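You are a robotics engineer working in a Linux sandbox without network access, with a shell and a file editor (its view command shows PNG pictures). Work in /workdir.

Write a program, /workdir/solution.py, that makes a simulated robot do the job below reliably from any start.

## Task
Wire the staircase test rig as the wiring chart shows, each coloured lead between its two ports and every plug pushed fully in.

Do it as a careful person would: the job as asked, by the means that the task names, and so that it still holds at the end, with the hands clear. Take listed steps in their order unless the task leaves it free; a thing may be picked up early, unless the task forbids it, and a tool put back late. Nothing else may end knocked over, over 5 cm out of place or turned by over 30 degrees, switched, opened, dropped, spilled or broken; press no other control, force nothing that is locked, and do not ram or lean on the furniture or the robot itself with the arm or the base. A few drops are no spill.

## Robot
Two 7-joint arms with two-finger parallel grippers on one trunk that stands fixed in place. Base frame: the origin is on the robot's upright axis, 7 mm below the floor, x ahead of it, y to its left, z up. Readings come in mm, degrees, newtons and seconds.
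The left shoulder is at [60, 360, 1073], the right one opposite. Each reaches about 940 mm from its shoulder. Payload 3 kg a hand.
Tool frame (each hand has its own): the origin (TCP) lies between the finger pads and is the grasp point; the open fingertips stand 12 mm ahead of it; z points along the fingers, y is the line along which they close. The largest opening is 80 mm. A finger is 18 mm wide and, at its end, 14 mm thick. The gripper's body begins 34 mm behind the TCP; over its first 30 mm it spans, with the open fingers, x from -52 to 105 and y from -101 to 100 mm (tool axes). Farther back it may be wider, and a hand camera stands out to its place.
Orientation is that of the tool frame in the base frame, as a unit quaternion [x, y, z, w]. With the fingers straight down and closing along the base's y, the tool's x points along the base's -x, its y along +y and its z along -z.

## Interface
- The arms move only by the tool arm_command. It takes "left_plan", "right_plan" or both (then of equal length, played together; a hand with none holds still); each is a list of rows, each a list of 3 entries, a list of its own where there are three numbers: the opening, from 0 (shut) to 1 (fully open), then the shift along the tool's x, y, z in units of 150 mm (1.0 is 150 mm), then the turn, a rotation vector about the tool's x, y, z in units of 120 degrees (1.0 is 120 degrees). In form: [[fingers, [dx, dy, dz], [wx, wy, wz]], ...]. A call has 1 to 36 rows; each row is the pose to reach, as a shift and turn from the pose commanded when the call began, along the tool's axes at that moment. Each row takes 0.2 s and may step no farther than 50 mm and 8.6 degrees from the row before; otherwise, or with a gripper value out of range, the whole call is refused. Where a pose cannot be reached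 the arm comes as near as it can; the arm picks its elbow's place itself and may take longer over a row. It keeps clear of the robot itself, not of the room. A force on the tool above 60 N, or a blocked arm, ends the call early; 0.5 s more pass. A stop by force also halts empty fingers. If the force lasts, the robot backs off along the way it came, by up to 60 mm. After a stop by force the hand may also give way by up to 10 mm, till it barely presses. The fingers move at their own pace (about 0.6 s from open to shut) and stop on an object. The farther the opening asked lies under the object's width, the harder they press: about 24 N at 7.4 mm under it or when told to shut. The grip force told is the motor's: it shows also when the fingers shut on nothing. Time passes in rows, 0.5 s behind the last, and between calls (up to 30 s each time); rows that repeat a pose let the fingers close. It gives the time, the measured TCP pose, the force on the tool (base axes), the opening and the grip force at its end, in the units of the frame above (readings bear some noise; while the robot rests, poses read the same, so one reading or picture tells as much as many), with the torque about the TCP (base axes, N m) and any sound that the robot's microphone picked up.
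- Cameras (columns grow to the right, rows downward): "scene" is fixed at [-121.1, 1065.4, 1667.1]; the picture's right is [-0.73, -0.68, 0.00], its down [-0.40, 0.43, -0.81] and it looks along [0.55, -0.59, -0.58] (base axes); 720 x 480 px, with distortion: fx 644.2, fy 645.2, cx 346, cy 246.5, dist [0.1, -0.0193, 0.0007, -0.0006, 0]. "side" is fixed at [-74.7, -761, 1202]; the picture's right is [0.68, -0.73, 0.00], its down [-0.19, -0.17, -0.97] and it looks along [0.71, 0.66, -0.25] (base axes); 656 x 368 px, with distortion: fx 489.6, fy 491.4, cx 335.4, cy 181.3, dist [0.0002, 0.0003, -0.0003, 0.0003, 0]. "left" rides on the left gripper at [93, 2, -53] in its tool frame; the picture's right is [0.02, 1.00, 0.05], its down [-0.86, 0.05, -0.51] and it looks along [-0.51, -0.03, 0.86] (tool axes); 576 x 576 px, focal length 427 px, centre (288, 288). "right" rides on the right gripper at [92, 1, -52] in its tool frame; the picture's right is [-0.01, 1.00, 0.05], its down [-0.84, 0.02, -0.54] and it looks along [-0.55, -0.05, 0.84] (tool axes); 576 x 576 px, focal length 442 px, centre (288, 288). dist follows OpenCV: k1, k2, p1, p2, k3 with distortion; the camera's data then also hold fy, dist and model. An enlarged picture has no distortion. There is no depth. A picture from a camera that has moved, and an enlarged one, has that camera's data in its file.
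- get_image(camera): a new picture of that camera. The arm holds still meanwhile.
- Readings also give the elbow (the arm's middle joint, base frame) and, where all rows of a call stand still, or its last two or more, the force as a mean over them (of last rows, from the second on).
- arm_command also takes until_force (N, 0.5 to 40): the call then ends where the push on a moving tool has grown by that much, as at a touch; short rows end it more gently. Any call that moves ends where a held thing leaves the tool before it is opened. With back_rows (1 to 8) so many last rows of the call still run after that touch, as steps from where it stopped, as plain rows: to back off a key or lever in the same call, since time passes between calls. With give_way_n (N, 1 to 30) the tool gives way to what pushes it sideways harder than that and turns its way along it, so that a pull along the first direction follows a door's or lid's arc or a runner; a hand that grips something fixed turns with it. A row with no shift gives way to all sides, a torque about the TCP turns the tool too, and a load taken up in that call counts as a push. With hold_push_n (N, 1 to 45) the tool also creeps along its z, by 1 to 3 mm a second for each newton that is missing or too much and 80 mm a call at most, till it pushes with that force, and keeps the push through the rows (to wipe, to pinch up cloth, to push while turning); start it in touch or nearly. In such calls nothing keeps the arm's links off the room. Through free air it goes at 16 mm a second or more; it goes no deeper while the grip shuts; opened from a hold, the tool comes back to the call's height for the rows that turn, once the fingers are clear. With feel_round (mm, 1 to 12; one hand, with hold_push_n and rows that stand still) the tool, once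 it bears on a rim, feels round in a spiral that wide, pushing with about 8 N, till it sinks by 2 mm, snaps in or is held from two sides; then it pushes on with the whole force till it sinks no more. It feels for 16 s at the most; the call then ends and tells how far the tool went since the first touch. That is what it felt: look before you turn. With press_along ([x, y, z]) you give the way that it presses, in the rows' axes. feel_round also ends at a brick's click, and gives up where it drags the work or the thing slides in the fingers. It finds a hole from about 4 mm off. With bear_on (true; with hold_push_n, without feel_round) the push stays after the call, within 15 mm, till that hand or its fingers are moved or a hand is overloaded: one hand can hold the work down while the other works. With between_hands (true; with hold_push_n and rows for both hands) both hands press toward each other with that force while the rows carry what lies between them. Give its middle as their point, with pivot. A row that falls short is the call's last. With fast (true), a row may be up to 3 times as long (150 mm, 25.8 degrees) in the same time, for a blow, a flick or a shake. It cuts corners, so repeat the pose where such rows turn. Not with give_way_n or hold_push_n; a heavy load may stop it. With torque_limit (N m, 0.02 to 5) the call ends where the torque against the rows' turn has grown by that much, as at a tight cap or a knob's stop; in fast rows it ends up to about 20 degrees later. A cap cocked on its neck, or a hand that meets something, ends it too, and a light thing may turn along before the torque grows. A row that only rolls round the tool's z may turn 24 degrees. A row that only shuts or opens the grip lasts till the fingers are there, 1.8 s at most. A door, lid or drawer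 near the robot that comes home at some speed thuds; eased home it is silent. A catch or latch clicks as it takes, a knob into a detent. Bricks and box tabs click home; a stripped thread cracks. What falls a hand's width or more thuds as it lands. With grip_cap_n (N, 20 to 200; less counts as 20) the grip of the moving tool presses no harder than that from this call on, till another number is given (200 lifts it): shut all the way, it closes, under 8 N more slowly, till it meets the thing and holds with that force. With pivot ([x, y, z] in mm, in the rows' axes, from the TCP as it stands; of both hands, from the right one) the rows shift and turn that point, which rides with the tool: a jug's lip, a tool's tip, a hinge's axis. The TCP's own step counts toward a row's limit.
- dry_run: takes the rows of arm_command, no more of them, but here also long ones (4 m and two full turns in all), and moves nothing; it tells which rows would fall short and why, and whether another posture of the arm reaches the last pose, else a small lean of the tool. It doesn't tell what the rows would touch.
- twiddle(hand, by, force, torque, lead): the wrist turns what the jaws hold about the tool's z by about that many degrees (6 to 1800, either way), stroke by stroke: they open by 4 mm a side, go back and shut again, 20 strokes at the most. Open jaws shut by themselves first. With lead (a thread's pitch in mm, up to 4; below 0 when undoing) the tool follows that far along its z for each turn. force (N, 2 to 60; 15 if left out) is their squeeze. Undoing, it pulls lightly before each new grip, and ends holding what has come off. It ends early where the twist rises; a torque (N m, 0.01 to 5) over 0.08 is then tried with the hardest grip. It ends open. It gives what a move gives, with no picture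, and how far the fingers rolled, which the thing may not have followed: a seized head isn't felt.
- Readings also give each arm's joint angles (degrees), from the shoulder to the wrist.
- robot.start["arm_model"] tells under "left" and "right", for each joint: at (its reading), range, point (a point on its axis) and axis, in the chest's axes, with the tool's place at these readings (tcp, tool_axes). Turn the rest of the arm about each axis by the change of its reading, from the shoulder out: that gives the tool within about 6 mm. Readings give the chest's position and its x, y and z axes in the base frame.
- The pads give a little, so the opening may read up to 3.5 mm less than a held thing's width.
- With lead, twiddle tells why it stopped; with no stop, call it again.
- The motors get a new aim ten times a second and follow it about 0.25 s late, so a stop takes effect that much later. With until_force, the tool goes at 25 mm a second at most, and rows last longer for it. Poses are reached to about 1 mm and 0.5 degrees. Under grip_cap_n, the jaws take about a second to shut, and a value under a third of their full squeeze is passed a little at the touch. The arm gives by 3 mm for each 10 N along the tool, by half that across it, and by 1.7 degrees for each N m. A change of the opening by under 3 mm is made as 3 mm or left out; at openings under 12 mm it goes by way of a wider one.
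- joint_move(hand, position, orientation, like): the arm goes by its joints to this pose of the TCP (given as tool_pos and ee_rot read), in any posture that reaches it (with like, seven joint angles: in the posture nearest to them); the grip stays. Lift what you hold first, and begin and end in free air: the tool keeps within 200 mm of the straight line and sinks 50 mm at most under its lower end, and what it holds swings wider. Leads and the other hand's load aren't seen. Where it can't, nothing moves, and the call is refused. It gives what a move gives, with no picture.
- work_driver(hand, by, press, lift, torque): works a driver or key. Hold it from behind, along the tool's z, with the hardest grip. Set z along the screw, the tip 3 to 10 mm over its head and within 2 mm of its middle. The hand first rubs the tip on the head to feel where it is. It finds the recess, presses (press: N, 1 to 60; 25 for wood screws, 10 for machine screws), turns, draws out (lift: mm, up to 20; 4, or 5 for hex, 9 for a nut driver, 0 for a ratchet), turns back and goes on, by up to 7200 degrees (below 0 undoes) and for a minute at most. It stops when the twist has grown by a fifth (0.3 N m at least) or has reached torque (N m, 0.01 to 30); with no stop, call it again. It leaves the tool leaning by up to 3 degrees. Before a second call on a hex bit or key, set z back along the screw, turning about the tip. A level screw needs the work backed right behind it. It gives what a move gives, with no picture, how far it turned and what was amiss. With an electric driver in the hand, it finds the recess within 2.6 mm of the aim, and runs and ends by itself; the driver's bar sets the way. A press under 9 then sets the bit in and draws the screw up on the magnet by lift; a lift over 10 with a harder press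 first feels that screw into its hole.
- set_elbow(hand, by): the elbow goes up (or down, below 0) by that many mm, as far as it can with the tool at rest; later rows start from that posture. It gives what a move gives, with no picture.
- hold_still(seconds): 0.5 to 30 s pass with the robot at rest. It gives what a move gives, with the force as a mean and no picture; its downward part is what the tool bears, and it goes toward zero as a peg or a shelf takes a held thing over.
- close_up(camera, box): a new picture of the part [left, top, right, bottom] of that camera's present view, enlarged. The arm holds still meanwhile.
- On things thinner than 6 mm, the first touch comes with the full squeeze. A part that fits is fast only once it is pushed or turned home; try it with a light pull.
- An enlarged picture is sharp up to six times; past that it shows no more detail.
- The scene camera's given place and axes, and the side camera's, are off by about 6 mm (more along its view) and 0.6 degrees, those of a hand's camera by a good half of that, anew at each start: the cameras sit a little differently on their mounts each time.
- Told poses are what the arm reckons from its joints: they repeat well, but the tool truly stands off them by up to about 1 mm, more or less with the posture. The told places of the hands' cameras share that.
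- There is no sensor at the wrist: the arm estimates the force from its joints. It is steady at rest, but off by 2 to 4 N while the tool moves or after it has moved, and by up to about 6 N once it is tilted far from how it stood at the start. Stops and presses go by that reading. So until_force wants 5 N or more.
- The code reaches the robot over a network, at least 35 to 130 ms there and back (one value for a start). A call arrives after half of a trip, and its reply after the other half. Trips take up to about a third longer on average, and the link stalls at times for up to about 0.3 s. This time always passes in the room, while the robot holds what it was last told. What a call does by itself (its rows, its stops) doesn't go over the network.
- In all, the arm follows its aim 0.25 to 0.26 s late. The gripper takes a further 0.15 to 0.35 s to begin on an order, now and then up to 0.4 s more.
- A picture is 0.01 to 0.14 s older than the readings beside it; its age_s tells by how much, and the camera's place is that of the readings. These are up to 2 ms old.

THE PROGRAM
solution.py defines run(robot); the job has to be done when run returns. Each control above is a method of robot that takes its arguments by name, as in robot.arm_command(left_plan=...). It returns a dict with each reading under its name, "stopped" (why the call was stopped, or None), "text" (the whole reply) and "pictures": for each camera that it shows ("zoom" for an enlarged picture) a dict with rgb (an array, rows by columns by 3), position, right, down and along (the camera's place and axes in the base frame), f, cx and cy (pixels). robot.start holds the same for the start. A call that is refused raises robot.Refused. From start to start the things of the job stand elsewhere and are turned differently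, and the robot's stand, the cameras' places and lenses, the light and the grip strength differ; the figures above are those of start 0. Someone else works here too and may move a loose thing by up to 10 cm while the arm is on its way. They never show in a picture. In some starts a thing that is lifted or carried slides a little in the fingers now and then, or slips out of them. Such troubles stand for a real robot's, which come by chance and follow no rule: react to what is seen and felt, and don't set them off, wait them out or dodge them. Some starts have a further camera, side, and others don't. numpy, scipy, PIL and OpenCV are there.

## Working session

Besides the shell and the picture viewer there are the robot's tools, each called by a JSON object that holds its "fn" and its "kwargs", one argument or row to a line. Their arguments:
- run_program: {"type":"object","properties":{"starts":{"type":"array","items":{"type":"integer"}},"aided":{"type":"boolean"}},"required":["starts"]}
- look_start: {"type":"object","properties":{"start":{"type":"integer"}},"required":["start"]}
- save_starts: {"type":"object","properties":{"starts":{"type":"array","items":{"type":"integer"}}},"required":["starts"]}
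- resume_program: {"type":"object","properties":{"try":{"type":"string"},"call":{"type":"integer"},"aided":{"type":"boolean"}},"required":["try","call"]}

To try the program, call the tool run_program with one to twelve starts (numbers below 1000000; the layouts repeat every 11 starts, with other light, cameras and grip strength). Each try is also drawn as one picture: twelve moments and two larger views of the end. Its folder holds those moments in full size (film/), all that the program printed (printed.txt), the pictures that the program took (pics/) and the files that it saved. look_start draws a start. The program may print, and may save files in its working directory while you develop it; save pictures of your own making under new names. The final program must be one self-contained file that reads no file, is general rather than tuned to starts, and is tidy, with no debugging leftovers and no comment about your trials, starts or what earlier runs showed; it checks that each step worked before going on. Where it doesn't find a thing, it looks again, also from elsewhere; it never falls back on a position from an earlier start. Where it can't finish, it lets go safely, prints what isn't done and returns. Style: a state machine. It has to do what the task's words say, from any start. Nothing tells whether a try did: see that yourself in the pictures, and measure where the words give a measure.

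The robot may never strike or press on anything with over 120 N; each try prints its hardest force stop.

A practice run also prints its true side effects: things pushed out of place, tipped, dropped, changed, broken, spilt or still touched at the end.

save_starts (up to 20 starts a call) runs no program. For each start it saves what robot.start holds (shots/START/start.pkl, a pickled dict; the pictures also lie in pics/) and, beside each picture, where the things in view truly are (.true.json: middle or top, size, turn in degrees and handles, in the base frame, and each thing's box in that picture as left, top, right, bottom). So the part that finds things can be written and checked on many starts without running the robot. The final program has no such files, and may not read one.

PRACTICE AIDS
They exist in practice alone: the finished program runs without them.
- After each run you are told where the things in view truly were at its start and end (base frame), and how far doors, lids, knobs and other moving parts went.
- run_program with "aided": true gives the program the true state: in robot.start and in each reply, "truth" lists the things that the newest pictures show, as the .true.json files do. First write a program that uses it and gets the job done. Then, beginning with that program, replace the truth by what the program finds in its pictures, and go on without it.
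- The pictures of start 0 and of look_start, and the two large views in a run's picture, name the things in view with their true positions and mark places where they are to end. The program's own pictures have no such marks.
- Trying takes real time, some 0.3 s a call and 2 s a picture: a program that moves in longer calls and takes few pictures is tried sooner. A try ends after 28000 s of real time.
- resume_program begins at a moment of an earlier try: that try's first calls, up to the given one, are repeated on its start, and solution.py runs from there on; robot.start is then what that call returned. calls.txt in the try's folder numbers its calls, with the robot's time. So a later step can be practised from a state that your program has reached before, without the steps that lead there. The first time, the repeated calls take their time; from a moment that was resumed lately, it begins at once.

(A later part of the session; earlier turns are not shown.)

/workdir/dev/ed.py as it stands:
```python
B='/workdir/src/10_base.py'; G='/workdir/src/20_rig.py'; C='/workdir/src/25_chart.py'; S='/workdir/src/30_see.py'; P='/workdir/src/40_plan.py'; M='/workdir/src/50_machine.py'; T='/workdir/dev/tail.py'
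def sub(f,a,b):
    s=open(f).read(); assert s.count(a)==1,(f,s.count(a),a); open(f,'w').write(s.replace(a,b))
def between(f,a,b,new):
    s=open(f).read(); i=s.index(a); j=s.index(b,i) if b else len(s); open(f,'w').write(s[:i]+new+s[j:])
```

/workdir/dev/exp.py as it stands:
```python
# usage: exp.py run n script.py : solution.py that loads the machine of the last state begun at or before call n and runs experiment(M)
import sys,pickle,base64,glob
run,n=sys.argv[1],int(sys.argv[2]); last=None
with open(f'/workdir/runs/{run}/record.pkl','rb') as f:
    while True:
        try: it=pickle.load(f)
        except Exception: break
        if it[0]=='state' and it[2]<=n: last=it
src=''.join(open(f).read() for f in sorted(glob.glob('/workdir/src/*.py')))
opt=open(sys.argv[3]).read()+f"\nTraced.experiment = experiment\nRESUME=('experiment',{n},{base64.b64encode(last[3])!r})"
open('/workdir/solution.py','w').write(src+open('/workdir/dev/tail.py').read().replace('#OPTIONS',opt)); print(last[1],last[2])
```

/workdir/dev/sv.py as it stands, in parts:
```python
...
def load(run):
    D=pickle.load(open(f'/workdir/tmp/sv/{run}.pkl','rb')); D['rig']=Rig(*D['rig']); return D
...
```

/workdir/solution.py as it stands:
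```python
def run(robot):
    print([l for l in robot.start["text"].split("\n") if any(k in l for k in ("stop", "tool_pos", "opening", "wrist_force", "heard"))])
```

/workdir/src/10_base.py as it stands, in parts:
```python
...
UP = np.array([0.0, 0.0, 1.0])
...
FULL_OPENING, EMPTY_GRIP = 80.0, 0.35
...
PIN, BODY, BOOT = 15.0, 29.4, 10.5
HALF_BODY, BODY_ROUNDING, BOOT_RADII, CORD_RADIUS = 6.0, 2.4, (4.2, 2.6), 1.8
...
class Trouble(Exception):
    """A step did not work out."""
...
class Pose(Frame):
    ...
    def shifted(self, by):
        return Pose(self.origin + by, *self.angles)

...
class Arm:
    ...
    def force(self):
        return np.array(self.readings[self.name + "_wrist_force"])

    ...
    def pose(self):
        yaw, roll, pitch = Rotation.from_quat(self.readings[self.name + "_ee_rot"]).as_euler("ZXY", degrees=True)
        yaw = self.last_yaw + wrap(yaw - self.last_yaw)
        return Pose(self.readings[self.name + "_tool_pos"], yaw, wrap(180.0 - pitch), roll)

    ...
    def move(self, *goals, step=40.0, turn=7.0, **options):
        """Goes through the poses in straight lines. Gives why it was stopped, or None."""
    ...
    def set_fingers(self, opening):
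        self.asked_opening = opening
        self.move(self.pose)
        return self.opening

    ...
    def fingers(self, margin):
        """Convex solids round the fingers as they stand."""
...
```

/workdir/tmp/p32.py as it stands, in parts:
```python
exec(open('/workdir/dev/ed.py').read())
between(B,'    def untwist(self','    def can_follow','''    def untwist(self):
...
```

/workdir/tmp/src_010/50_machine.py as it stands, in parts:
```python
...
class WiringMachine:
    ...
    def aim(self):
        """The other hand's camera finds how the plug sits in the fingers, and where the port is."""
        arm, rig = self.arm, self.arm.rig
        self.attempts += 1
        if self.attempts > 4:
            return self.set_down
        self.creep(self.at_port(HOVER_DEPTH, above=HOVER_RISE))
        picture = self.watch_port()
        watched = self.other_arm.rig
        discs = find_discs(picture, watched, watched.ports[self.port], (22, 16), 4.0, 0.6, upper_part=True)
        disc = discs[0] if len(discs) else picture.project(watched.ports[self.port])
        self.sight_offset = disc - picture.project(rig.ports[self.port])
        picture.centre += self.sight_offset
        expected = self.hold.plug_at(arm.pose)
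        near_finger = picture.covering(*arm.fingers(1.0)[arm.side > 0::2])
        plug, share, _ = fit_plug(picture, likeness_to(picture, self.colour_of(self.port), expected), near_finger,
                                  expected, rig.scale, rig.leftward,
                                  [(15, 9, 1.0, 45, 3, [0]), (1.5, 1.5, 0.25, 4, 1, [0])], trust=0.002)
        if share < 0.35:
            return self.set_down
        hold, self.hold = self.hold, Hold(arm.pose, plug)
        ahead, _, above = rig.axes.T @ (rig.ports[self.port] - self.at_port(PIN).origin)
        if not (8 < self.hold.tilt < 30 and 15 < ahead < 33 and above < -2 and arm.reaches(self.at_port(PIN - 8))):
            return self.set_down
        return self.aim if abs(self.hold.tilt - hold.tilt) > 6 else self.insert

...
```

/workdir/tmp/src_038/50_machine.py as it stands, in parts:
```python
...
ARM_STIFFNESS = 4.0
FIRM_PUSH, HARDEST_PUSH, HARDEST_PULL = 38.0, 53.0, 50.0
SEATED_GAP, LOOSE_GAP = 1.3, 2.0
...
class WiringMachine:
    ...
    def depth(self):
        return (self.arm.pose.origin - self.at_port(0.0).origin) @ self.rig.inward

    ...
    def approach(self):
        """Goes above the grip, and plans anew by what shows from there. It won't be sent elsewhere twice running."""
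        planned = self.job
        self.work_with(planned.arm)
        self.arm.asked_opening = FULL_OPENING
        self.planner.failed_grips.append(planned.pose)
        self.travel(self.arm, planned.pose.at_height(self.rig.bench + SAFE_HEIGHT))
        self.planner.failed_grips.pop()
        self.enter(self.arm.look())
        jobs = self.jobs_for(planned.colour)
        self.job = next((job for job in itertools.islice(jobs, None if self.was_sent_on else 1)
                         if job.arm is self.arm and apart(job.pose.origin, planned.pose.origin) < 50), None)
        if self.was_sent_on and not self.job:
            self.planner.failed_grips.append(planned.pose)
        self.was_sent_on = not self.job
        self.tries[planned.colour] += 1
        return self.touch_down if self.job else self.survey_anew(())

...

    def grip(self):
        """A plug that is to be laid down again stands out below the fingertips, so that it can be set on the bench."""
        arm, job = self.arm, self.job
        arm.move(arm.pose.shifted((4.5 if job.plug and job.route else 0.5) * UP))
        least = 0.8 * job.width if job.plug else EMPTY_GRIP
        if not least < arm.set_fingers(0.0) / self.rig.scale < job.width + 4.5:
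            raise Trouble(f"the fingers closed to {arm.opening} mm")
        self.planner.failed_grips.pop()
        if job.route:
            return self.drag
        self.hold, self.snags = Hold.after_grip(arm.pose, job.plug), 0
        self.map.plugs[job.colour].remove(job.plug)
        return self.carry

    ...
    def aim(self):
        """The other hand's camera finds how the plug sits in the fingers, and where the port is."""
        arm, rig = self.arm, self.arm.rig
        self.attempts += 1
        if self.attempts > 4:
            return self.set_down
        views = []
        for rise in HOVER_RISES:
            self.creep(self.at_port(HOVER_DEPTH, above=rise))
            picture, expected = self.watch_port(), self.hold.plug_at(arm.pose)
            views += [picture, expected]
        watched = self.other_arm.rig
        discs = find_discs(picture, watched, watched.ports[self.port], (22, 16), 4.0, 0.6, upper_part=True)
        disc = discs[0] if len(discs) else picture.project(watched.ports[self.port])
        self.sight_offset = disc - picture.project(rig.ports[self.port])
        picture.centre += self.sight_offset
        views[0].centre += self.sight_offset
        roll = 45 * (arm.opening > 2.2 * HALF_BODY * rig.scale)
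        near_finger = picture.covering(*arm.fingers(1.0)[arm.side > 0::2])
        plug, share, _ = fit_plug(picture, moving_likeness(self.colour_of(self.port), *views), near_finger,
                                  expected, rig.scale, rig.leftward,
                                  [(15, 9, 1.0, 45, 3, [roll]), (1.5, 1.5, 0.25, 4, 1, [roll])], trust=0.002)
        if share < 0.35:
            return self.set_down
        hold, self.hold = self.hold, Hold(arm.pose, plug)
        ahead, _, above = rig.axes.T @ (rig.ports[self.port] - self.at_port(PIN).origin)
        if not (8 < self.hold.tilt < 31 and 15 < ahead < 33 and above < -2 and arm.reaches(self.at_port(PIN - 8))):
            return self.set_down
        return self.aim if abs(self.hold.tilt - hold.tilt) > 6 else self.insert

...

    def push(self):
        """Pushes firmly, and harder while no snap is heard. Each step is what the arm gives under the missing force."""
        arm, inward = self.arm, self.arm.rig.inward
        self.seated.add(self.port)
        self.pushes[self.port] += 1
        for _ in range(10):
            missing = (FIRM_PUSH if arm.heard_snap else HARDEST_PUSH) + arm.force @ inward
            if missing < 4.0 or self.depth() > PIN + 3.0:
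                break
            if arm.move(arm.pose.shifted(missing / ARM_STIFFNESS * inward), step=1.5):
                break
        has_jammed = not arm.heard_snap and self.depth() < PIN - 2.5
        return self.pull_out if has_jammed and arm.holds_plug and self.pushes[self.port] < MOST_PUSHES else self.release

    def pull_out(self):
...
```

```bash
cd /workdir && python3 - <<'E'
import pickle,numpy as np,collections
O=pickle.load(open('/workdir/tmp/push.pkl','rb')); D=collections.defaultdict(list)
for run,st,n,port,h,op,seq in O:
    if run[:3]=='024': continue
    k=next((i for i,s in enumerate(seq) if s[2]),None)
    if k is None: continue
    d=[s[0] for s in seq[k:]]+[np.nan]*3; f=[s[1] for s in seq[k:]]+[np.nan]*3
    D[run].append([d[0],f[0],d[1]-d[0],f[1],d[2]-d[1],f[2]])
import warnings; warnings.simplefilter('ignore')
for r,v in D.items():
    v=np.array(v); print(r,'snap d %.1f..%.1f F %.0f..%.0f | +1: max %.1f F>=%.0f | +2: max %.1f F>=%.0f'%(v[:,0].min(),v[:,0].max(),v[:,1].min(),v[:,1].max(),np.nanmax(v[:,2]),np.nanmin(v[:,3]),np.nanmax(v[:,4]),np.nanmin(v[:,5])))
E
```

```text
029_start70 snap d 14.4..15.2 F 16..20 | +1: max 2.8 F>=23 | +2: max 3.0 F>=29
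029_start71 snap d 14.7..15.5 F 19..24 | +1: max 0.1 F>=31 | +2: max 0.2 F>=37
029_start72 snap d 12.6..14.7 F 20..40 | +1: max 1.4 F>=30 | +2: max 0.1 F>=36
029_start73 snap d 14.5..15.7 F 18..41 | +1: max 0.6 F>=32 | +2: max 0.1 F>=38
029_start74 snap d 13.9..14.8 F 19..25 | +1: max 4.1 F>=21 | +2: max 4.0 F>=23
029_start75 snap d 14.0..15.0 F 17..25 | +1: max 2.5 F>=28 | +2: max 2.9 F>=27
029_start76 snap d 13.4..15.3 F 19..33 | +1: max 1.2 F>=30 | +2: max 0.1 F>=36
029_start77 snap d 13.9..15.0 F 18..25 | +1: max 0.1 F>=31 | +2: max 0.0 F>=36
029_start78 snap d 14.6..15.2 F 21..25 | +1: max 0.3 F>=31 | +2: max 0.5 F>=35
029_start79 snap d 13.6..15.2 F 18..24 | +1: max 0.1 F>=33 | +2: max 0.1 F>=35
029_start80 snap d 13.9..15.4 F 16..38 | +1: max 0.3 F>=31 | +2: max 0.0 F>=37
029_start83 snap d 12.8..14.7 F 19..36 | +1: max 0.9 F>=31 | +2: max 0.1 F>=37
036_start101 snap d 14.8..16.1 F 18..22 | +1: max 5.1 F>=18 | +2: max nan F>=nan
036_start84 snap d 14.7..16.0 F 17..21 | +1: max 0.9 F>=30 | +2: max 0.4 F>=35
036_start85 snap d 13.9..14.8 F 20..31 | +1: max 0.1 F>=34 | +2: max 0.1 F>=36
036_start86 snap d 13.2..15.2 F 19..46 | +1: max 1.3 F>=34 | +2: max nan F>=nan
036_start87 snap d 14.0..15.3 F 17..40 | +1: max 1.2 F>=32 | +2: max 0.0 F>=36
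036_start88 snap d 14.6..15.3 F 28..43 | +1: max 0.1 F>=35 | +2: max nan F>=nan
036_start89 snap d 14.6..15.1 F 19..24 | +1: max 0.2 F>=33 | +2: max 0.1 F>=34
036_start90 snap d 14.1..15.2 F 18..24 | +1: max 1.5 F>=31 | +2: max 0.1 F>=36
036_start91 snap d 13.9..14.5 F 22..26 | +1: max 0.1 F>=32 | +2: max 0.0 F>=37
036_start92 snap d 14.4..15.3 F 17..34 | +1: max 0.1 F>=32 | +2: max 0.1 F>=36
036_start93 snap d 14.8..15.3 F 16..23 | +1: max 0.2 F>=31 | +2: max 0.3 F>=36
036_start94 snap d 13.6..14.6 F 31..47 | +1: max 1.1 F>=35 | +2: max nan F>=nan
037_start102 snap d 12.8..14.8 F 17..39 | +1: max 1.5 F>=30 | +2: max 0.1 F>=36
037_start103 snap d 14.0..15.4 F 16..38 | +1: max 0.1 F>=31 | +2: max 0.1 F>=36
037_start104 snap d 14.8..15.5 F 32..38 | +1: max 0.1 F>=36 | +2: max nan F>=nan
037_start105 snap d 14.2..14.8 F 21..49 | +1: max 0.1 F>=34 | +2: max 0.0 F>=36
037_start106 snap d 14.6..15.7 F 17..22 | +1: max 0.4 F>=32 | +2: max 0.1 F>=36
037_start107 snap d 14.2..14.5 F 29..35 | +1: max 0.3 F>=34 | +2: max 0.0 F>=38
037_start108 snap d 14.2..14.9 F 19..25 | +1: max 2.3 F>=28 | +2: max 2.3 F>=29
037_start109 snap d 14.2..15.9 F 18..42 | +1: max 0.4 F>=31 | +2: max 0.1 F>=40
037_start110 snap d 14.6..15.4 F 15..24 | +1: max 0.3 F>=31 | +2: max 0.1 F>=34
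037_start111 snap d 14.5..15.3 F 20..26 | +1: max 0.1 F>=34 | +2: max nan F>=nan
037_start112 snap d 13.8..15.4 F 17..41 | +1: max 1.3 F>=29 | +2: max 0.1 F>=36
037_start113 snap d 14.0..14.6 F 18..31 | +1: max 0.3 F>=31 | +2: max 0.2 F>=36
039_start11008 snap d 14.2..14.8 F 19..24 | +1: max 4.2 F>=20 | +2: max 4.9 F>=24
039_start14302 snap d 13.5..15.8 F 30..44 | +1: max 1.4 F>=32 | +2: max 0.1 F>=36
```

```bash
cd /workdir && python3 - <<'E'
exec(open('dev/ed.py').read())
sub(M,'FIRM_PUSH, HARDEST_PUSH, HARDEST_PULL = 38.0, 53.0, 50.0','HARDEST_PUSH, PUSH_AFTER_SNAP, HARDEST_PULL = 53.0, 14.0, 50.0')
between(M,'    def push(self):','        has_jammed =','''    def push(self):
        """Pushes till the plug snaps home, and once more. Each step is what the arm gives under the missing force."""
        arm, inward = self.arm, self.arm.rig.inward
        self.seated.add(self.port)
        self.pushes[self.port] += 1
        for _ in range(10):
            missing = HARDEST_PUSH + arm.force @ inward
            if missing < 4.0 or self.depth() > PIN + 3.0:
                break
            is_last = arm.heard_snap
            extra = min(missing, PUSH_AFTER_SNAP) if is_last else missing
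            if arm.move(arm.pose.shifted(extra / ARM_STIFFNESS * inward), step=1.5) or is_last:
                break
''')
between(M,'    def grip(self):','        self.planner.failed_grips.pop()\n        if job.route:','''    def grip(self):
        """Shuts the fingers. A plug has to be held by its flats: held by its edges, it may roll over with a jerk.

        A plug that is to be laid down again stands out below the fingertips, so that it can be set on the bench.
        """
        arm, job = self.arm, self.job
        arm.move(arm.pose.shifted((4.5 if job.plug and job.route else 0.5) * UP))
        least = 0.8 * job.width if job.plug else EMPTY_GRIP
        most = job.width + (4.5 if job.route else 0.8)
        if not least < arm.set_fingers(0.0) / self.rig.scale < most:
            raise Trouble(f"the fingers closed to {arm.opening} mm")
''')
sub(M,'''        roll = 45 * (arm.opening > 2.2 * HALF_BODY * rig.scale)
''','')
sub(M,'[(15, 9, 1.0, 45, 3, [roll]), (1.5, 1.5, 0.25, 4, 1, [roll])]','[(15, 9, 1.0, 45, 3, [0]), (1.5, 1.5, 0.25, 4, 1, [0])]')
E
python3 dev/lint.py; cat > tmp/e2.py <<'E'
DEV_CLOCK=2600
def experiment(M):
    M.seated={0,1,2,3,5,6,8,9}; M.arm=M.arms['right']; M.arm.asked_opening=0.0; M.arm.last_yaw=-100.0; M.arms['left'].last_yaw=0.0; M.arms['left'].asked_opening=80.0
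    M.tries=[0]*5; M.pushes=[0]*10; print('opening',M.arm.opening,M.arm.pose.angles)
    return M.recover
E
python3 dev/exp.py 039_start14302 524 tmp/e2.py
```

```text
unused []
undefined ['trouble']
long []
grip 523
```

{"fn": "resume_program", "kwargs": {
  "try": "038_start14302",
  "call": 518
}}

```text
start 14302: the program ran to its end; ended at 1449 s after 142 calls; force stops 0; side effects: none; picture: runs/049_start14302/film.png
truly, at the start (base frame, mm): brown test lead middle [666.0, 186.0, 742.0]; brown plug middle [764.0, 132.0, 746.0], turned -130.0 degrees; brown plug middle [735.0, 99.0, 746.0], turned -130.0 degrees; black test lead middle [707.0, 365.0, 742.0]; black plug middle [815.0, 337.0, 746.0], turned -116.0 degrees; black plug middle [796.0, 298.0, 746.0], turned -116.0 degrees; yellow test lead middle [803.0, 214.0, 742.0]; yellow plug middle [911.0, 185.0, 746.0], turned -117.0 degrees; yellow plug middle [891.0, 145.0, 746.0], turned -117.0 degrees; red test lead middle [776.0, -513.0, 748.0]; red plug middle [875.0, -464.0, 746.0], turned -75.0 degrees; red plug middle [887.0, -507.0, 746.0], turned -75.0 degrees; blue test lead middle [701.0, -462.0, 742.0]; blue plug middle [797.0, -519.0, 746.0], turned -132.0 degrees; blue plug middle [768.0, -552.0, 746.0], turned -132.0 degrees; right test rig rocker middle [751.0, -230.0, 819.0], turned to -6.0 degrees (shut -6.0, open 6.0)
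truly, at the end (base frame, mm): brown test lead middle [616.0, -65.0, 759.0]; brown plug middle [707.0, -95.0, 768.0], turned -97.0 degrees; brown plug middle [713.0, -43.0, 768.0], turned -97.0 degrees; black test lead middle [632.0, -66.0, 761.0]; black plug middle [696.0, -184.0, 768.0], turned -97.0 degrees; black plug middle [723.0, 33.0, 768.0], turned -96.0 degrees; yellow test lead middle [618.0, -98.0, 773.0]; yellow plug middle [692.0, -223.0, 768.0], turned -97.0 degrees; yellow plug middle [718.0, -5.0, 768.0], turned -96.0 degrees; red test lead middle [583.0, -285.0, 761.0]; red plug middle [687.0, -261.0, 768.0], turned 83.0 degrees; red plug middle [681.0, -313.0, 768.0], turned -97.0 degrees; blue test lead middle [610.0, -233.0, 765.0]; blue plug middle [676.0, -351.0, 768.0], turned -97.0 degrees; blue plug middle [702.0, -133.0, 768.0], turned -97.0 degrees; right test rig rocker middle [751.0, -230.0, 819.0], turned to -6.0 degrees (shut -6.0, open 6.0)
truly, parts that move: right test rig rocker turns from -6 (shut) to 6 (open) degrees: -6 at the start, -6 to -6 on the way, -6 at the end; left test rig rocker turns from -6 (shut) to 6 (open) degrees: -6 at the start, -6 to -6 on the way, -6 at the end
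```

```bash
cd /workdir && ls runs | tail -5 && cat runs/049_start14302/printed.txt | head -80
```

```text
045_start11008
046_start11008
047_start11008
048_start11008
049_start14302
[524 1101s] experiment 
opening 15.1 [-117.28243649   17.96353784   -0.16468529]
[524 1101s] recover 
[532 1124s] survey 
[536 1130s] choose 
[536 1130s] approach blue plug right [-132. -486.] [-117.   18.] op 26
[538 1134s] touch_down blue plug right [-133. -487.] [-117.   18.] op 26
[542 1144s] grip 
  TROUBLE grip: the fingers closed to 16.0 mm | None
[544 1145s] recover 
   untwist r -143 5
[553 1174s] survey 
[557 1179s] choose 
[557 1179s] approach blue plug right [-132. -488.] [-117.   13.] op 26
[559 1184s] touch_down blue plug right [-133. -488.] [-117.   13.] op 26
[563 1194s] grip 
  TROUBLE grip: the fingers closed to 16.0 mm | None
[565 1196s] recover 
[573 1219s] survey 
[577 1226s] choose 
[577 1226s] approach blue plug right [-132. -486.] [-102.   18.] op 31
[579 1231s] touch_down blue plug right [-133. -488.] [-102.   18.] op 31
[583 1240s] grip 
  TROUBLE grip: the fingers closed to 15.4 mm | None
[585 1242s] recover 
[593 1266s] survey 
[597 1272s] choose 
[597 1272s] approach blue plug right [-119. -485.] [-103.   18.] op 26
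[599 1276s] touch_down blue plug right [-120. -484.] [-103.   18.] op 26
[603 1286s] grip 
[605 1288s] carry 
[607 1313s] aim 
[612 1319s] insert port 4 tilt 19.0 place [-17.4   0.   14.2]
[615 1325s] push depth 4.3 off [-0.9 -0.7]
[618 1330s] release 
[624 1340s] check_seat 
[624 1340s] survey 
   untwist l -111 -58
[629 1350s] choose 
[629 1350s] approach red plug right [ -70. -380.] [-87.  18.] op 26
[631 1354s] touch_down red plug right [ -71. -380.] [-87.  18.] op 26
[635 1362s] grip 
[637 1364s] carry 
[639 1380s] aim 
[644 1387s] insert port 7 tilt 18.7 place [-16.4   0.   15.1]
[647 1393s] push depth 5.2 off [-0.6 -0.7]
[650 1399s] release 
[656 1409s] check_seat 
[656 1409s] survey 
[656 1409s] inspect 
   untwist l -117 -58
   gap 5 0.2
   gap 6 0.2
   gap 7 0.0
   gap 8 0.2
   gap 9 0.0
   gap 0 0.6
   gap 1 0.4
   gap 2 0.2
   gap 3 0.4
   gap 4 0.2
[662 1422s] finish 
[666 1449s] report 
All leads are in.
real 329
                                                                                                                                                                                                                                                                                                                                                                                                                                                                                                                                                                                                                                                                                                                                                                                                                                                                                                                                                                                                                                                                                                                                                                                                                                                                                                                                                                                                                                                                                                                   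                                                                                                                                                                                                                                                                                                                                                                                                                                                                                                                                                                                                                                                                                                                                                                                                                                                                                                                                                                                                                                                                                                                                                                                                                                                                                                                                                                                                                                                                                                                                                                                                     
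```

```bash
cd /workdir && cat src/50_machine.py
```

```text
OPENING_HEIGHT, SAFE_HEIGHT, FREE_HEIGHT = 58.0, 130.0, 240.0
HOVER_DEPTH, HOVER_RISES = -45.0, (25.0, 10.0)
ARM_STIFFNESS = 4.0
HARDEST_PUSH, PUSH_AFTER_SNAP, HARDEST_PULL = 53.0, 14.0, 50.0
SEATED_GAP, LOOSE_GAP = 1.3, 2.0
ENTRY_RISES = (0.0, 0.8, -0.6)
SEARCH_OFFSETS = np.array([(0, 0), (2, 0), (-2, 0), (0, 1.7), (0, -1.7), (3, 1.5), (-3, 1.5), (3, -1.5), (-3, -1.5)])
MOST_TROUBLES, MOST_TRIES, MOST_PUSHES = 25, 24, 7

# Views for the left arm, mirrored for the right: the camera's place in the rig's frame, and what it aims at.
CALIBRATION_VIEWS = (((-300, 60, 200), 20, 0), ((-170, 280, 130), 110, 0), ((-100, 110, 170), 110, 5),
                     ((-170, -70, 130), 70, 0), ((-185, 10, 55), 10, 22), ((-185, 130, 55), 130, 22))
BENCH_VIEWS = {"front": ((-220, 90, 360), (-80, 90)), "side": ((-170, 400, 420), (20, 400)),
               "back": ((-100, 380, 400), (210, 380)), "end": ((-170, 620, 420), (40, 620))}


class WiringMachine:
    """The job as a state machine: each state is a method that returns the next one."""

    def __init__(self, robot):
        self.robot = robot
        readings = dict(robot.start)
        self.arms = {name: Arm(robot, name, readings) for name in SIDE}
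        self.arm = self.arms["left"]
        self.rig = self.wiring = self.map = self.planner = None
        self.seated = set()
        self.due_views, self.spare_views = [], []
        self.job = self.hold = self.port = self.sight_offset = None
        self.troubles = self.attempts = self.snags = 0
        self.was_sent_on = False
        self.tries = [0] * len(COLOURS)
        self.pushes, self.gaps = [0] * len(PORT_Y), np.zeros(len(PORT_Y))

    def run(self):
        state = self.locate_rig
        while state:
            try:
                state = state()
            except (Trouble, self.robot.Refused) as trouble:
                print(f"{state.__name__}: {trouble}")
                state = self.after_trouble(state)

    def after_trouble(self, state):
        self.troubles += 1
        if state == self.finish:
            return self.report
        if self.troubles > (MOST_TROUBLES if self.wiring else 2):
            return self.finish
        if self.arm.holds_plug and state in (self.carry, self.aim, self.insert):
            self.snags += 1
            return self.carry if self.snags < 2 else self.set_down
        return self.recover if self.wiring else self.locate_rig

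    # What the states share.

    @property
    def other_arm(self):
        return self.arms[OTHER[self.arm.name]]

    def colour_of(self, port):
        return next(colour for colour, ports in self.wiring.items() if port in ports)

    def open_ports(self, colour):
        return [port for port in self.wiring[colour] if port not in self.seated]

    def anchor(self, colour):
        """This lead's seated plug, or None."""
        return next((self.rig.seat(port) for port in self.wiring[colour] if port in self.seated), None)

    def port_for(self, colour, plug):
        return min(self.open_ports(colour), key=lambda port: np.linalg.norm(self.rig.ports[port] - plug.origin))

    def before_chart(self, pose):
        return pose.shifted(-max(self.rig.to_local(pose.origin)[0], 0) * self.rig.inward)

    def travel(self, arm, goal):
        """Moves an empty hand above the work, and keeps it in front of the chart."""
        ends, between = [arm.pose, goal], []
        if self.rig:
            ends = [pose.at_height(max(pose.origin[2], self.rig.bench + SAFE_HEIGHT)) for pose in ends]
            if np.linalg.norm(goal.origin - arm.pose.origin) > 60:
                between = [self.before_chart(pose) for pose in ends]
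        arm.move(ends[0], *between, ends[1], goal)
        if np.linalg.norm(arm.pose.origin - goal.origin) > 60:
            raise Trouble(f"the {arm.name} hand did not get where it was sent")

    def park(self, arm):
        try:
            if not arm.is_at(arm.parked):
                self.travel(arm, arm.parked)
        except Trouble:
            if arm.readings["stopped"] or not arm.is_twisted:
                raise
        if arm.is_twisted:
            arm.untwist()

    def work_with(self, arm):
        self.arm = arm
        self.park(self.other_arm)
        if arm.is_twisted:
            self.park(arm)

    def look_from(self, arm, eye, target):
        self.work_with(arm)
        arm.asked_opening = FULL_OPENING
        self.travel(arm, arm.viewpoint(eye, target))
        return arm.look()

    def creep(self, *goals, force=8.0):
        """Moves slowly where nothing should be in the way, and backs off from what is."""
        arm = self.arm
        way = [arm.pose, *arm.path(goals, 10.0, 7.0)]
        if arm.move(*goals, step=10.0, until_force=force):
            reached = np.argmin([np.linalg.norm(pose.origin - arm.pose.origin) for pose in way])
            arm.move(*way[reached::-1][1:4], step=10.0)
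            raise Trouble("the hand met something, or lost what it held")

    def twist_free(self, turn):
        """Turns the open hand to and fro, so that a cord which hangs on the upper edge of a pad slides off."""
        arm, here = self.arm, self.arm.pose
        for yaw in (here.yaw + turn, here.yaw - turn):
            way = here.towards(Pose(here.origin, yaw), 10.0, 6.0)
            arm.move(*itertools.takewhile(lambda pose: self.planner.fits(arm, pose), way), until_force=12.0)
            arm.move(here, until_force=20.0)

    def draw_to(self, *goals):
        """Moves the empty hand slowly, and frees it from a cord that holds it back."""
        arm = self.arm
        for turn in (60, 100, 140, 170):
            with contextlib.suppress(Trouble):
                return self.creep(*goals, force=12.0)
            self.twist_free(turn)
        raise Trouble(f"a cord holds the {arm.name} hand")

    def rise(self, height):
        if self.arm.pose.origin[2] < self.rig.bench + height - 5:
            self.draw_to(self.arm.pose.at_height(self.rig.bench + height))

    def withdraw(self):
        self.rise(OPENING_HEIGHT)
        self.arm.set_fingers(FULL_OPENING)
        self.rise(SAFE_HEIGHT)

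    def let_go(self, play, lower=True):
        """Lowers what the hand holds till it rests, opens the fingers by `play` and lifts the hand clear.

        On the way up the fingers shut once more, to feel that nothing has stayed between them.
        """
        arm = self.arm
        if arm.asked_opening == 0:
            if lower and arm.opening > EMPTY_GRIP:
                lowest = arm.rig.bench + touch_height(arm.pose.tilt)
                arm.move(arm.pose.at_height(lowest), step=4.0, until_force=6.0)
            arm.set_fingers(max(arm.opening + play, 15.0))
            self.rise(OPENING_HEIGHT)
            for turn in (50, 90, 130):
                if arm.set_fingers(0.0) < EMPTY_GRIP:
                    break
                arm.set_fingers(50.0)
                self.twist_free(turn)
        self.withdraw()

    def stand_back(self):
        if self.planner:
            self.let_go(9.0, lower=self.arm.holds_plug)
            self.rise(FREE_HEIGHT)
        self.park(self.other_arm)
        if self.planner:
            self.draw_to(self.before_chart(self.arm.pose), self.arm.parked)
        self.park(self.arm)

    def at_port(self, depth, aside=0.0, above=0.0):
        """The tool pose that has the held plug's pin that deep in its port."""
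        rig = self.arm.rig
        return self.hold.pose_for(rig.seat(self.port).to_base([depth - PIN * rig.scale, aside, above]), rig.yaw)

    def depth(self):
        return (self.arm.pose.origin - self.at_port(0.0).origin) @ self.rig.inward

    def watch_port(self):
        """An enlarged picture of the port, from the side, by the other hand."""
        watcher = self.other_arm
        seat = watcher.rig.seat(self.port)
        target = seat.to_base([-50, 0, 5])
        place = watcher.viewpoint(seat.to_base([-120, watcher.side * 350, 90]), target, 15)
        if not watcher.is_at(place):
            watcher.asked_opening = FULL_OPENING
            self.travel(watcher, place)
        return watcher.look_closer(target, 75.0)

    def gap_at(self, picture, port, turn_axis):
        """Measures how far the plug in a port stands off the rig's face."""
        seat = self.arm.rig.seat(port)
        disc = picture.covering(seat.to_base(box((-1, 2), (-9, 9), (-9, 9))))
        plug, share, _ = fit_plug(picture, likeness_to(picture, self.colour_of(port), seat), disc,
                                  Frame(seat.to_base([-6, 0, 0]), seat.axes), self.rig.scale, turn_axis,
                                  [(8, 2, 1.0, 0, 1, [0]), (1.2, 1.0, 0.2, 0, 1, [0, -15, 30])])
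        if share < 0.3:
            self.seated.discard(port)
            raise Trouble("a plug is not in its port")
        self.gaps[port] = -seat.to_local(plug.origin)[0]
        return self.gaps[port]

    def survey_anew(self, due=("front", "side")):
        self.due_views = [(self.arm, name) for name in due]
        self.spare_views = [view for view in itertools.product((self.arm, self.other_arm), BENCH_VIEWS)
                            if view not in self.due_views]
        return self.survey

    # Getting to know the place.

    def locate_rig(self):
        for x, (name, y) in itertools.product((740, 640), (("left", -20), ("right", -200), ("left", 200))):
            arm, target = self.arms[name], np.array([x, y, BENCH_GUESS + PORT_HEIGHT])
            self.rig = find_rig(self.look_from(arm, target + [-340, arm.side * 40, 230], target), target)
            if self.rig:
                return self.calibrate
        raise Trouble("the rig is not to be seen")

    def calibrate(self):
        """Each arm views the ports from several sides, which gives their places and its camera's true seat."""
        for arm in (self.arm, self.other_arm):
            self.work_with(arm)
            rig, mirror, sightings = self.rig, np.array([1, arm.side, 1]), []
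            for eye, aim, below in CALIBRATION_VIEWS:
                arm.move(arm.viewpoint(rig.to_base(eye * mirror), rig.to_base([0, aim, 0] * mirror), below))
                picture = arm.look()
                sightings.append((picture.data, *sight_ports(picture, rig)))
                if len(sightings[0][1]) < 5:
                    raise Trouble("too few ports show")
                rig, arm.mount, error = adjust(rig, sightings)
                if error > 1.0:
                    raise Trouble("the views of the ports don't agree")
            self.rig = arm.rig = rig
        return self.read_chart

    def read_chart(self):
        """Two views of the chart that agree give the wiring, and where the chart stands."""
        views = []
        for back, y in itertools.product((-260, -340), (130, -50, 40)):
            eye = self.rig.spot(back, self.arm.side * y, 340)
            picture = self.look_from(self.arm, eye, self.rig.spot(330, 0, 200))
            reading = read_wiring(picture, self.rig)
            if not reading:
                continue
            for earlier, (wiring, ends) in views:
                if wiring == reading[0]:
                    chart_row = [triangulate((earlier, picture), pair) for pair in zip(ends, reading[1])]
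                    self.wiring, self.map = wiring, BenchMap(self.rig, chart_row)
                    self.planner = Planner(self.map, list(self.arms.values()))
                    self.due_views = list(itertools.product((self.arm, self.other_arm), ("back", "front", "side")))
                    return self.survey
            views.append((picture, reading))
        raise Trouble("the chart can't be read")

    # Finding the next thing to do.

    def survey(self):
        if len(self.seated) == len(PORT_Y):
            return self.inspect
        while self.due_views:
            arm, name = self.due_views.pop(0)
            (x, y, height), (aim_x, aim_y) = BENCH_VIEWS[name]
            eye, target = self.rig.spot(x, arm.side * y, height), self.rig.spot(aim_x, arm.side * aim_y)
            self.enter(self.look_from(arm, eye, target))
        return self.choose

    def enter(self, picture):
        self.map.update(picture, self.arm.fingers(3.0), self.seated)
        for colour, plugs in self.map.plugs.items():
            del plugs[len(self.open_ports(colour)):]

    def jobs_for(self, colour):
        """The best job first. A plug is taken as it lies, if it and its mate lie well; else the lead is first moved."""
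        planner, anchor = self.planner, self.anchor(colour)
        plugs = sorted(self.map.plugs[colour], key=lambda plug: self.rig.distance(plug.origin))
        if not plugs:
            return
        self.port = port = self.port_for(colour, plugs[0])
        takes = (planner.take(colour, plug, port) for plug in plugs)
        shifts = (planner.shift(colour, plug, port, anchor) for plug in plugs)
        nudges = (planner.nudge(colour, plug, WAYS_TO_MOVE[:2]) for plug in plugs[::-1])
        slanted_nudges = (planner.nudge(colour, plug, WAYS_TO_MOVE[2:]) for plug in plugs[::-1])
        pulls = (planner.haul(colour, plug, anchor) if anchor else planner.tow(colour, port) for plug in plugs[:1])
        if anchor and self.rig.faces(plugs[0].origin) and self.map.is_entangled(colour, plugs[0]):
            remedies = takes, pulls, shifts, nudges
        elif anchor:
            remedies = takes, shifts, pulls, nudges
        elif self.is_handy(colour) or self.tries[colour] % 6 >= 4:
            remedies = takes, nudges, shifts, pulls
        else:
            remedies = pulls, takes, shifts, nudges
        yield from filter(None, itertools.chain(*remedies, slanted_nudges))

    def cover_of(self, colour):
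        loose = [other for other in self.wiring if other != colour and not self.anchor(other)]
        return self.map.lies_under(colour, loose)

    def is_handy(self, colour):
        end_covered, _ = self.cover_of(colour)
        have_room = (self.planner.has_room(plug, self.planner.arms) for plug in self.map.plugs[colour])
        return not end_covered and all(have_room)

    def turn_of(self, colour):
        """Begun leads come first, unless they drag another one along. Then, side by side, those on top and handy."""
        x, y, _ = np.transpose([self.rig.to_local(plug.origin) for plug in self.map.plugs[colour]])
        begun = bool(self.anchor(colour) or self.tries[colour])
        end_covered, middle_covered = self.cover_of(colour)
        return (self.tries[colour] // 8, begun and end_covered, not begun, min(y, key=abs) < 0, middle_covered,
                not self.is_handy(colour), min(x))

    def choose(self):
        lost = any(len(self.open_ports(colour)) == 1 and not plugs for colour, plugs in self.map.plugs.items())
        found = [colour for colour, plugs in self.map.plugs.items() if plugs and self.tries[colour] < MOST_TRIES]
        for colour in [] if lost and self.spare_views else sorted(found, key=self.turn_of):
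            self.job = next(self.jobs_for(colour), None)
            if self.job:
                return self.approach
        if not self.spare_views:
            self.planner.failed_grips.clear()
            raise Trouble("no loose plug is in view and within reach")
        self.due_views.append(self.spare_views.pop(0))
        return self.survey

    # Taking hold.

    def approach(self):
        """Goes above the grip, and plans anew by what shows from there. It won't be sent elsewhere twice running."""
        planned = self.job
        self.work_with(planned.arm)
        self.arm.asked_opening = FULL_OPENING
        self.planner.failed_grips.append(planned.pose)
        self.travel(self.arm, planned.pose.at_height(self.rig.bench + SAFE_HEIGHT))
        self.planner.failed_grips.pop()
        self.enter(self.arm.look())
        jobs = self.jobs_for(planned.colour)
        self.job = next((job for job in itertools.islice(jobs, None if self.was_sent_on else 1)
                         if job.arm is self.arm and apart(job.pose.origin, planned.pose.origin) < 50), None)
        if self.was_sent_on and not self.job:
            self.planner.failed_grips.append(planned.pose)
        self.was_sent_on = not self.job
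        self.tries[planned.colour] += 1
        return self.touch_down if self.job else self.survey_anew(())

    def touch_down(self):
        arm, job = self.arm, self.job
        self.planner.failed_grips.append(job.pose)
        arm.asked_opening = job.opening
        arm.move(job.pose.at_height(arm.pose.origin[2]), step=10.0)
        above = job.pose.at_height(self.rig.bench + ROCKER_HEIGHT)
        if not arm.can_follow(above, job.pose):
            raise Trouble("the grip is out of reach")
        self.creep(above, job.pose.shifted(6.0 * UP))
        arm.move(job.pose.shifted(-3.0 * UP), step=1.5, until_force=6.0)
        if arm.pose.origin[2] > job.pose.origin[2] + (5.0 if job.plug else 3.0):
            raise Trouble("a finger came down on something")
        return self.grip if job.width else self.nudge

    def nudge(self):
        pressing = self.arm.pose.shifted(-1.2 * UP)
        self.creep(pressing, pressing.shifted(self.job.route[-1].origin - self.job.pose.origin), force=25.0)
        self.arm.move(self.arm.pose.shifted(5.0 * UP))
        self.withdraw()
        return self.survey_anew(("side",))

    def grip(self):
        """Shuts the fingers. A plug has to be held by its flats: held by its edges, it may roll over with a jerk.

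        A plug that is to be laid down again stands out below the fingertips, so that it can be set on the bench.
        """
        arm, job = self.arm, self.job
        arm.move(arm.pose.shifted((4.5 if job.plug and job.route else 0.5) * UP))
        least = 0.8 * job.width if job.plug else EMPTY_GRIP
        most = job.width + (4.5 if job.route else 0.8)
        if not least < arm.set_fingers(0.0) / self.rig.scale < most:
            raise Trouble(f"the fingers closed to {arm.opening} mm")
        self.planner.failed_grips.pop()
        if job.route:
            return self.drag
        self.hold, self.snags = Hold.after_grip(arm.pose, job.plug), 0
        self.map.plugs[job.colour].remove(job.plug)
        return self.carry

    def drag(self):
        """The cord of a seated plug springs up when it is pressed down, so that one is let go from above."""
        is_tethered = self.anchor(self.job.colour) and not self.job.plug
        self.creep(*self.job.route, force=10.0)
        self.let_go(20.0, lower=not is_tethered)
        return self.recover if is_tethered else self.survey_anew()

    # Carrying.

    def carry_to(self, goal):
        route = self.planner.carry_route(self.arm, self.hold, goal, self.snags > 0)
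        if not route:
            raise Trouble("there is no clear way for the plug")
        self.creep(*route, force=10.0)
        if not self.arm.holds_plug:
            raise Trouble("the plug has slipped from the fingers")

    def carry(self):
        self.carry_to(self.at_port(HOVER_DEPTH))
        self.attempts = 0
        return self.aim

    def set_down(self):
        """Lays down a plug that sits badly in the fingers, for a new grip."""
        arm, colour = self.arm, self.colour_of(self.port)
        for _, laid in self.planner.places_for(colour, self.hold.plug_at(arm.pose), self.port, self.anchor(colour)):
            pose = self.hold.pose_for(laid.origin, arm.unwound(laid.origin, laid.bearing))
            pose = Pose(pose.origin, pose.yaw, np.clip(pose.tilt, -10, 25))
            if self.planner.fits(arm, pose):
                self.carry_to(pose)
                break
        self.let_go(12.0)
        return self.survey_anew()

    # Plugging in.

    def aim(self):
        """The other hand's camera finds how the plug sits in the fingers, and where the port is."""
        arm, rig = self.arm, self.arm.rig
        self.attempts += 1
        if self.attempts > 4:
            return self.set_down
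        views = []
        for rise in HOVER_RISES:
            self.creep(self.at_port(HOVER_DEPTH, above=rise))
            picture, expected = self.watch_port(), self.hold.plug_at(arm.pose)
            views += [picture, expected]
        watched = self.other_arm.rig
        discs = find_discs(picture, watched, watched.ports[self.port], (22, 16), 4.0, 0.6, upper_part=True)
        disc = discs[0] if len(discs) else picture.project(watched.ports[self.port])
        self.sight_offset = disc - picture.project(rig.ports[self.port])
        picture.centre += self.sight_offset
        views[0].centre += self.sight_offset
        near_finger = picture.covering(*arm.fingers(1.0)[arm.side > 0::2])
        plug, share, _ = fit_plug(picture, moving_likeness(self.colour_of(self.port), *views), near_finger,
                                  expected, rig.scale, rig.leftward,
                                  [(15, 9, 1.0, 45, 3, [0]), (1.5, 1.5, 0.25, 4, 1, [0])], trust=0.002)
        if share < 0.35:
            return self.set_down
        hold, self.hold = self.hold, Hold(arm.pose, plug)
        ahead, _, above = rig.axes.T @ (rig.ports[self.port] - self.at_port(PIN).origin)
        if not (8 < self.hold.tilt < 31 and 15 < ahead < 33 and above < -2 and arm.reaches(self.at_port(PIN - 8))):
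            return self.set_down
        return self.aim if abs(self.hold.tilt - hold.tilt) > 6 else self.insert

    def insert(self):
        """Feels the pin into the port with a light push, beginning where this arm last found one."""
        arm = self.arm
        rise = ENTRY_RISES[self.pushes[self.port] % len(ENTRY_RISES)]
        for aside, above in SEARCH_OFFSETS + [arm.port_offset, rise]:
            before = self.at_port(-4.0, aside, above)
            self.creep(before)
            arm.move(before.shifted(self.rig.inward))
            arm.heard_snap = False
            arm.move(self.at_port(9.0, aside, above), step=1.0, until_force=10.0)
            if self.depth() > 2.2:
                arm.port_offset = aside
                return self.push
        return self.aim

    def push(self):
        """Pushes till the plug snaps home, and once more. Each step is what the arm gives under the missing force."""
        arm, inward = self.arm, self.arm.rig.inward
        self.seated.add(self.port)
        self.pushes[self.port] += 1
        for _ in range(10):
            missing = HARDEST_PUSH + arm.force @ inward
            if missing < 4.0 or self.depth() > PIN + 3.0:
                break
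            is_last = arm.heard_snap
            extra = min(missing, PUSH_AFTER_SNAP) if is_last else missing
            if arm.move(arm.pose.shifted(extra / ARM_STIFFNESS * inward), step=1.5) or is_last:
                break
        has_jammed = not arm.heard_snap and self.depth() < PIN - 2.5
        return self.pull_out if has_jammed and arm.holds_plug and self.pushes[self.port] < MOST_PUSHES else self.release

    def pull_out(self):
        """Draws a plug that has jammed part way in straight out again."""
        arm, inward = self.arm, self.arm.rig.inward
        for _ in range(8):
            missing = HARDEST_PULL - arm.force @ inward
            if missing < 4.0 or arm.move(arm.pose.shifted(-min(missing / ARM_STIFFNESS, 7.0) * inward), step=1.5):
                break
            if not arm.holds_plug:
                break
            if self.depth() < 0 and arm.force @ inward < 7.0:
                self.seated.discard(self.port)
                self.attempts = 0
                self.creep(self.at_port(-12.0))
                return self.aim
        return self.release

    def release(self):
        arm, inward = self.arm, self.arm.rig.inward
        for _ in range(2):
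            if abs(arm.force @ inward) > 6.0:
                arm.move(arm.pose.shifted(arm.force @ inward / ARM_STIFFNESS * inward), step=3.0)
        arm.set_fingers(22.0)
        self.withdraw()
        return self.check_seat

    def check_seat(self):
        """A plug that was not heard to snap home is looked at from the side, and pushed again."""
        if self.arm.heard_snap:
            self.gaps[self.port] = 0.0
        elif self.sight_offset is not None:
            picture = self.watch_port()
            picture.centre += self.sight_offset
            gap = self.gap_at(picture, self.port, self.rig.leftward)
            if self.pushes[self.port] < (MOST_PUSHES if gap > SEATED_GAP else 2):
                return self.take_again
        self.tries[self.colour_of(self.port)] = 0
        return self.survey_anew()

    def take_again(self):
        """Grips a plug that stands out of its port: just behind its body, so as to push on that, or by the body."""
        arm, rig = self.arm, self.arm.rig
        plug = Frame(rig.seat(self.port).to_base([-self.gaps[self.port], 0, 0]), rig.axes)
        back, tilt = (BODY * rig.scale + 14.0, 10.0) if self.pushes[self.port] % 3 else (GRIP_BACK, 18.0)
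        pose = Pose(plug.to_base([-back, 0, 6.0]), rig.yaw, tilt)
        self.hold, arm.heard_snap = Hold(pose, plug), False
        arm.asked_opening = 22.0
        self.travel(arm, pose.at_height(rig.bench + SAFE_HEIGHT))
        self.creep(pose)
        arm.set_fingers(0.0)
        return self.push

    # The end.

    def inspect(self):
        """Looks down on all the plugs once more."""
        for arm in (self.arm, self.other_arm):
            picture = self.look_from(arm, arm.rig.spot(-80, arm.side * 108, 235), arm.rig.spot(-20, arm.side * 108))
            for port in np.flatnonzero(arm.side * PORT_Y > 0).tolist():
                if self.gap_at(picture, port, UP) > LOOSE_GAP and self.pushes[port] < MOST_PUSHES + 2:
                    self.port, self.sight_offset = port, None
                    return self.take_again
        return self.finish

    def recover(self):
        self.stand_back()
        return self.survey_anew()

    def finish(self):
        self.stand_back()
        return self.report

    def report(self):
        undone = [name for colour, name in enumerate(COLOURS)
                  if not self.wiring or self.open_ports(colour) or self.gaps[self.wiring[colour]].max() > LOOSE_GAP]
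        print(f"Not done. Leads not fully plugged in: {', '.join(undone)}." if undone else "All leads are in.")


def run(robot):
    WiringMachine(robot).run()
```

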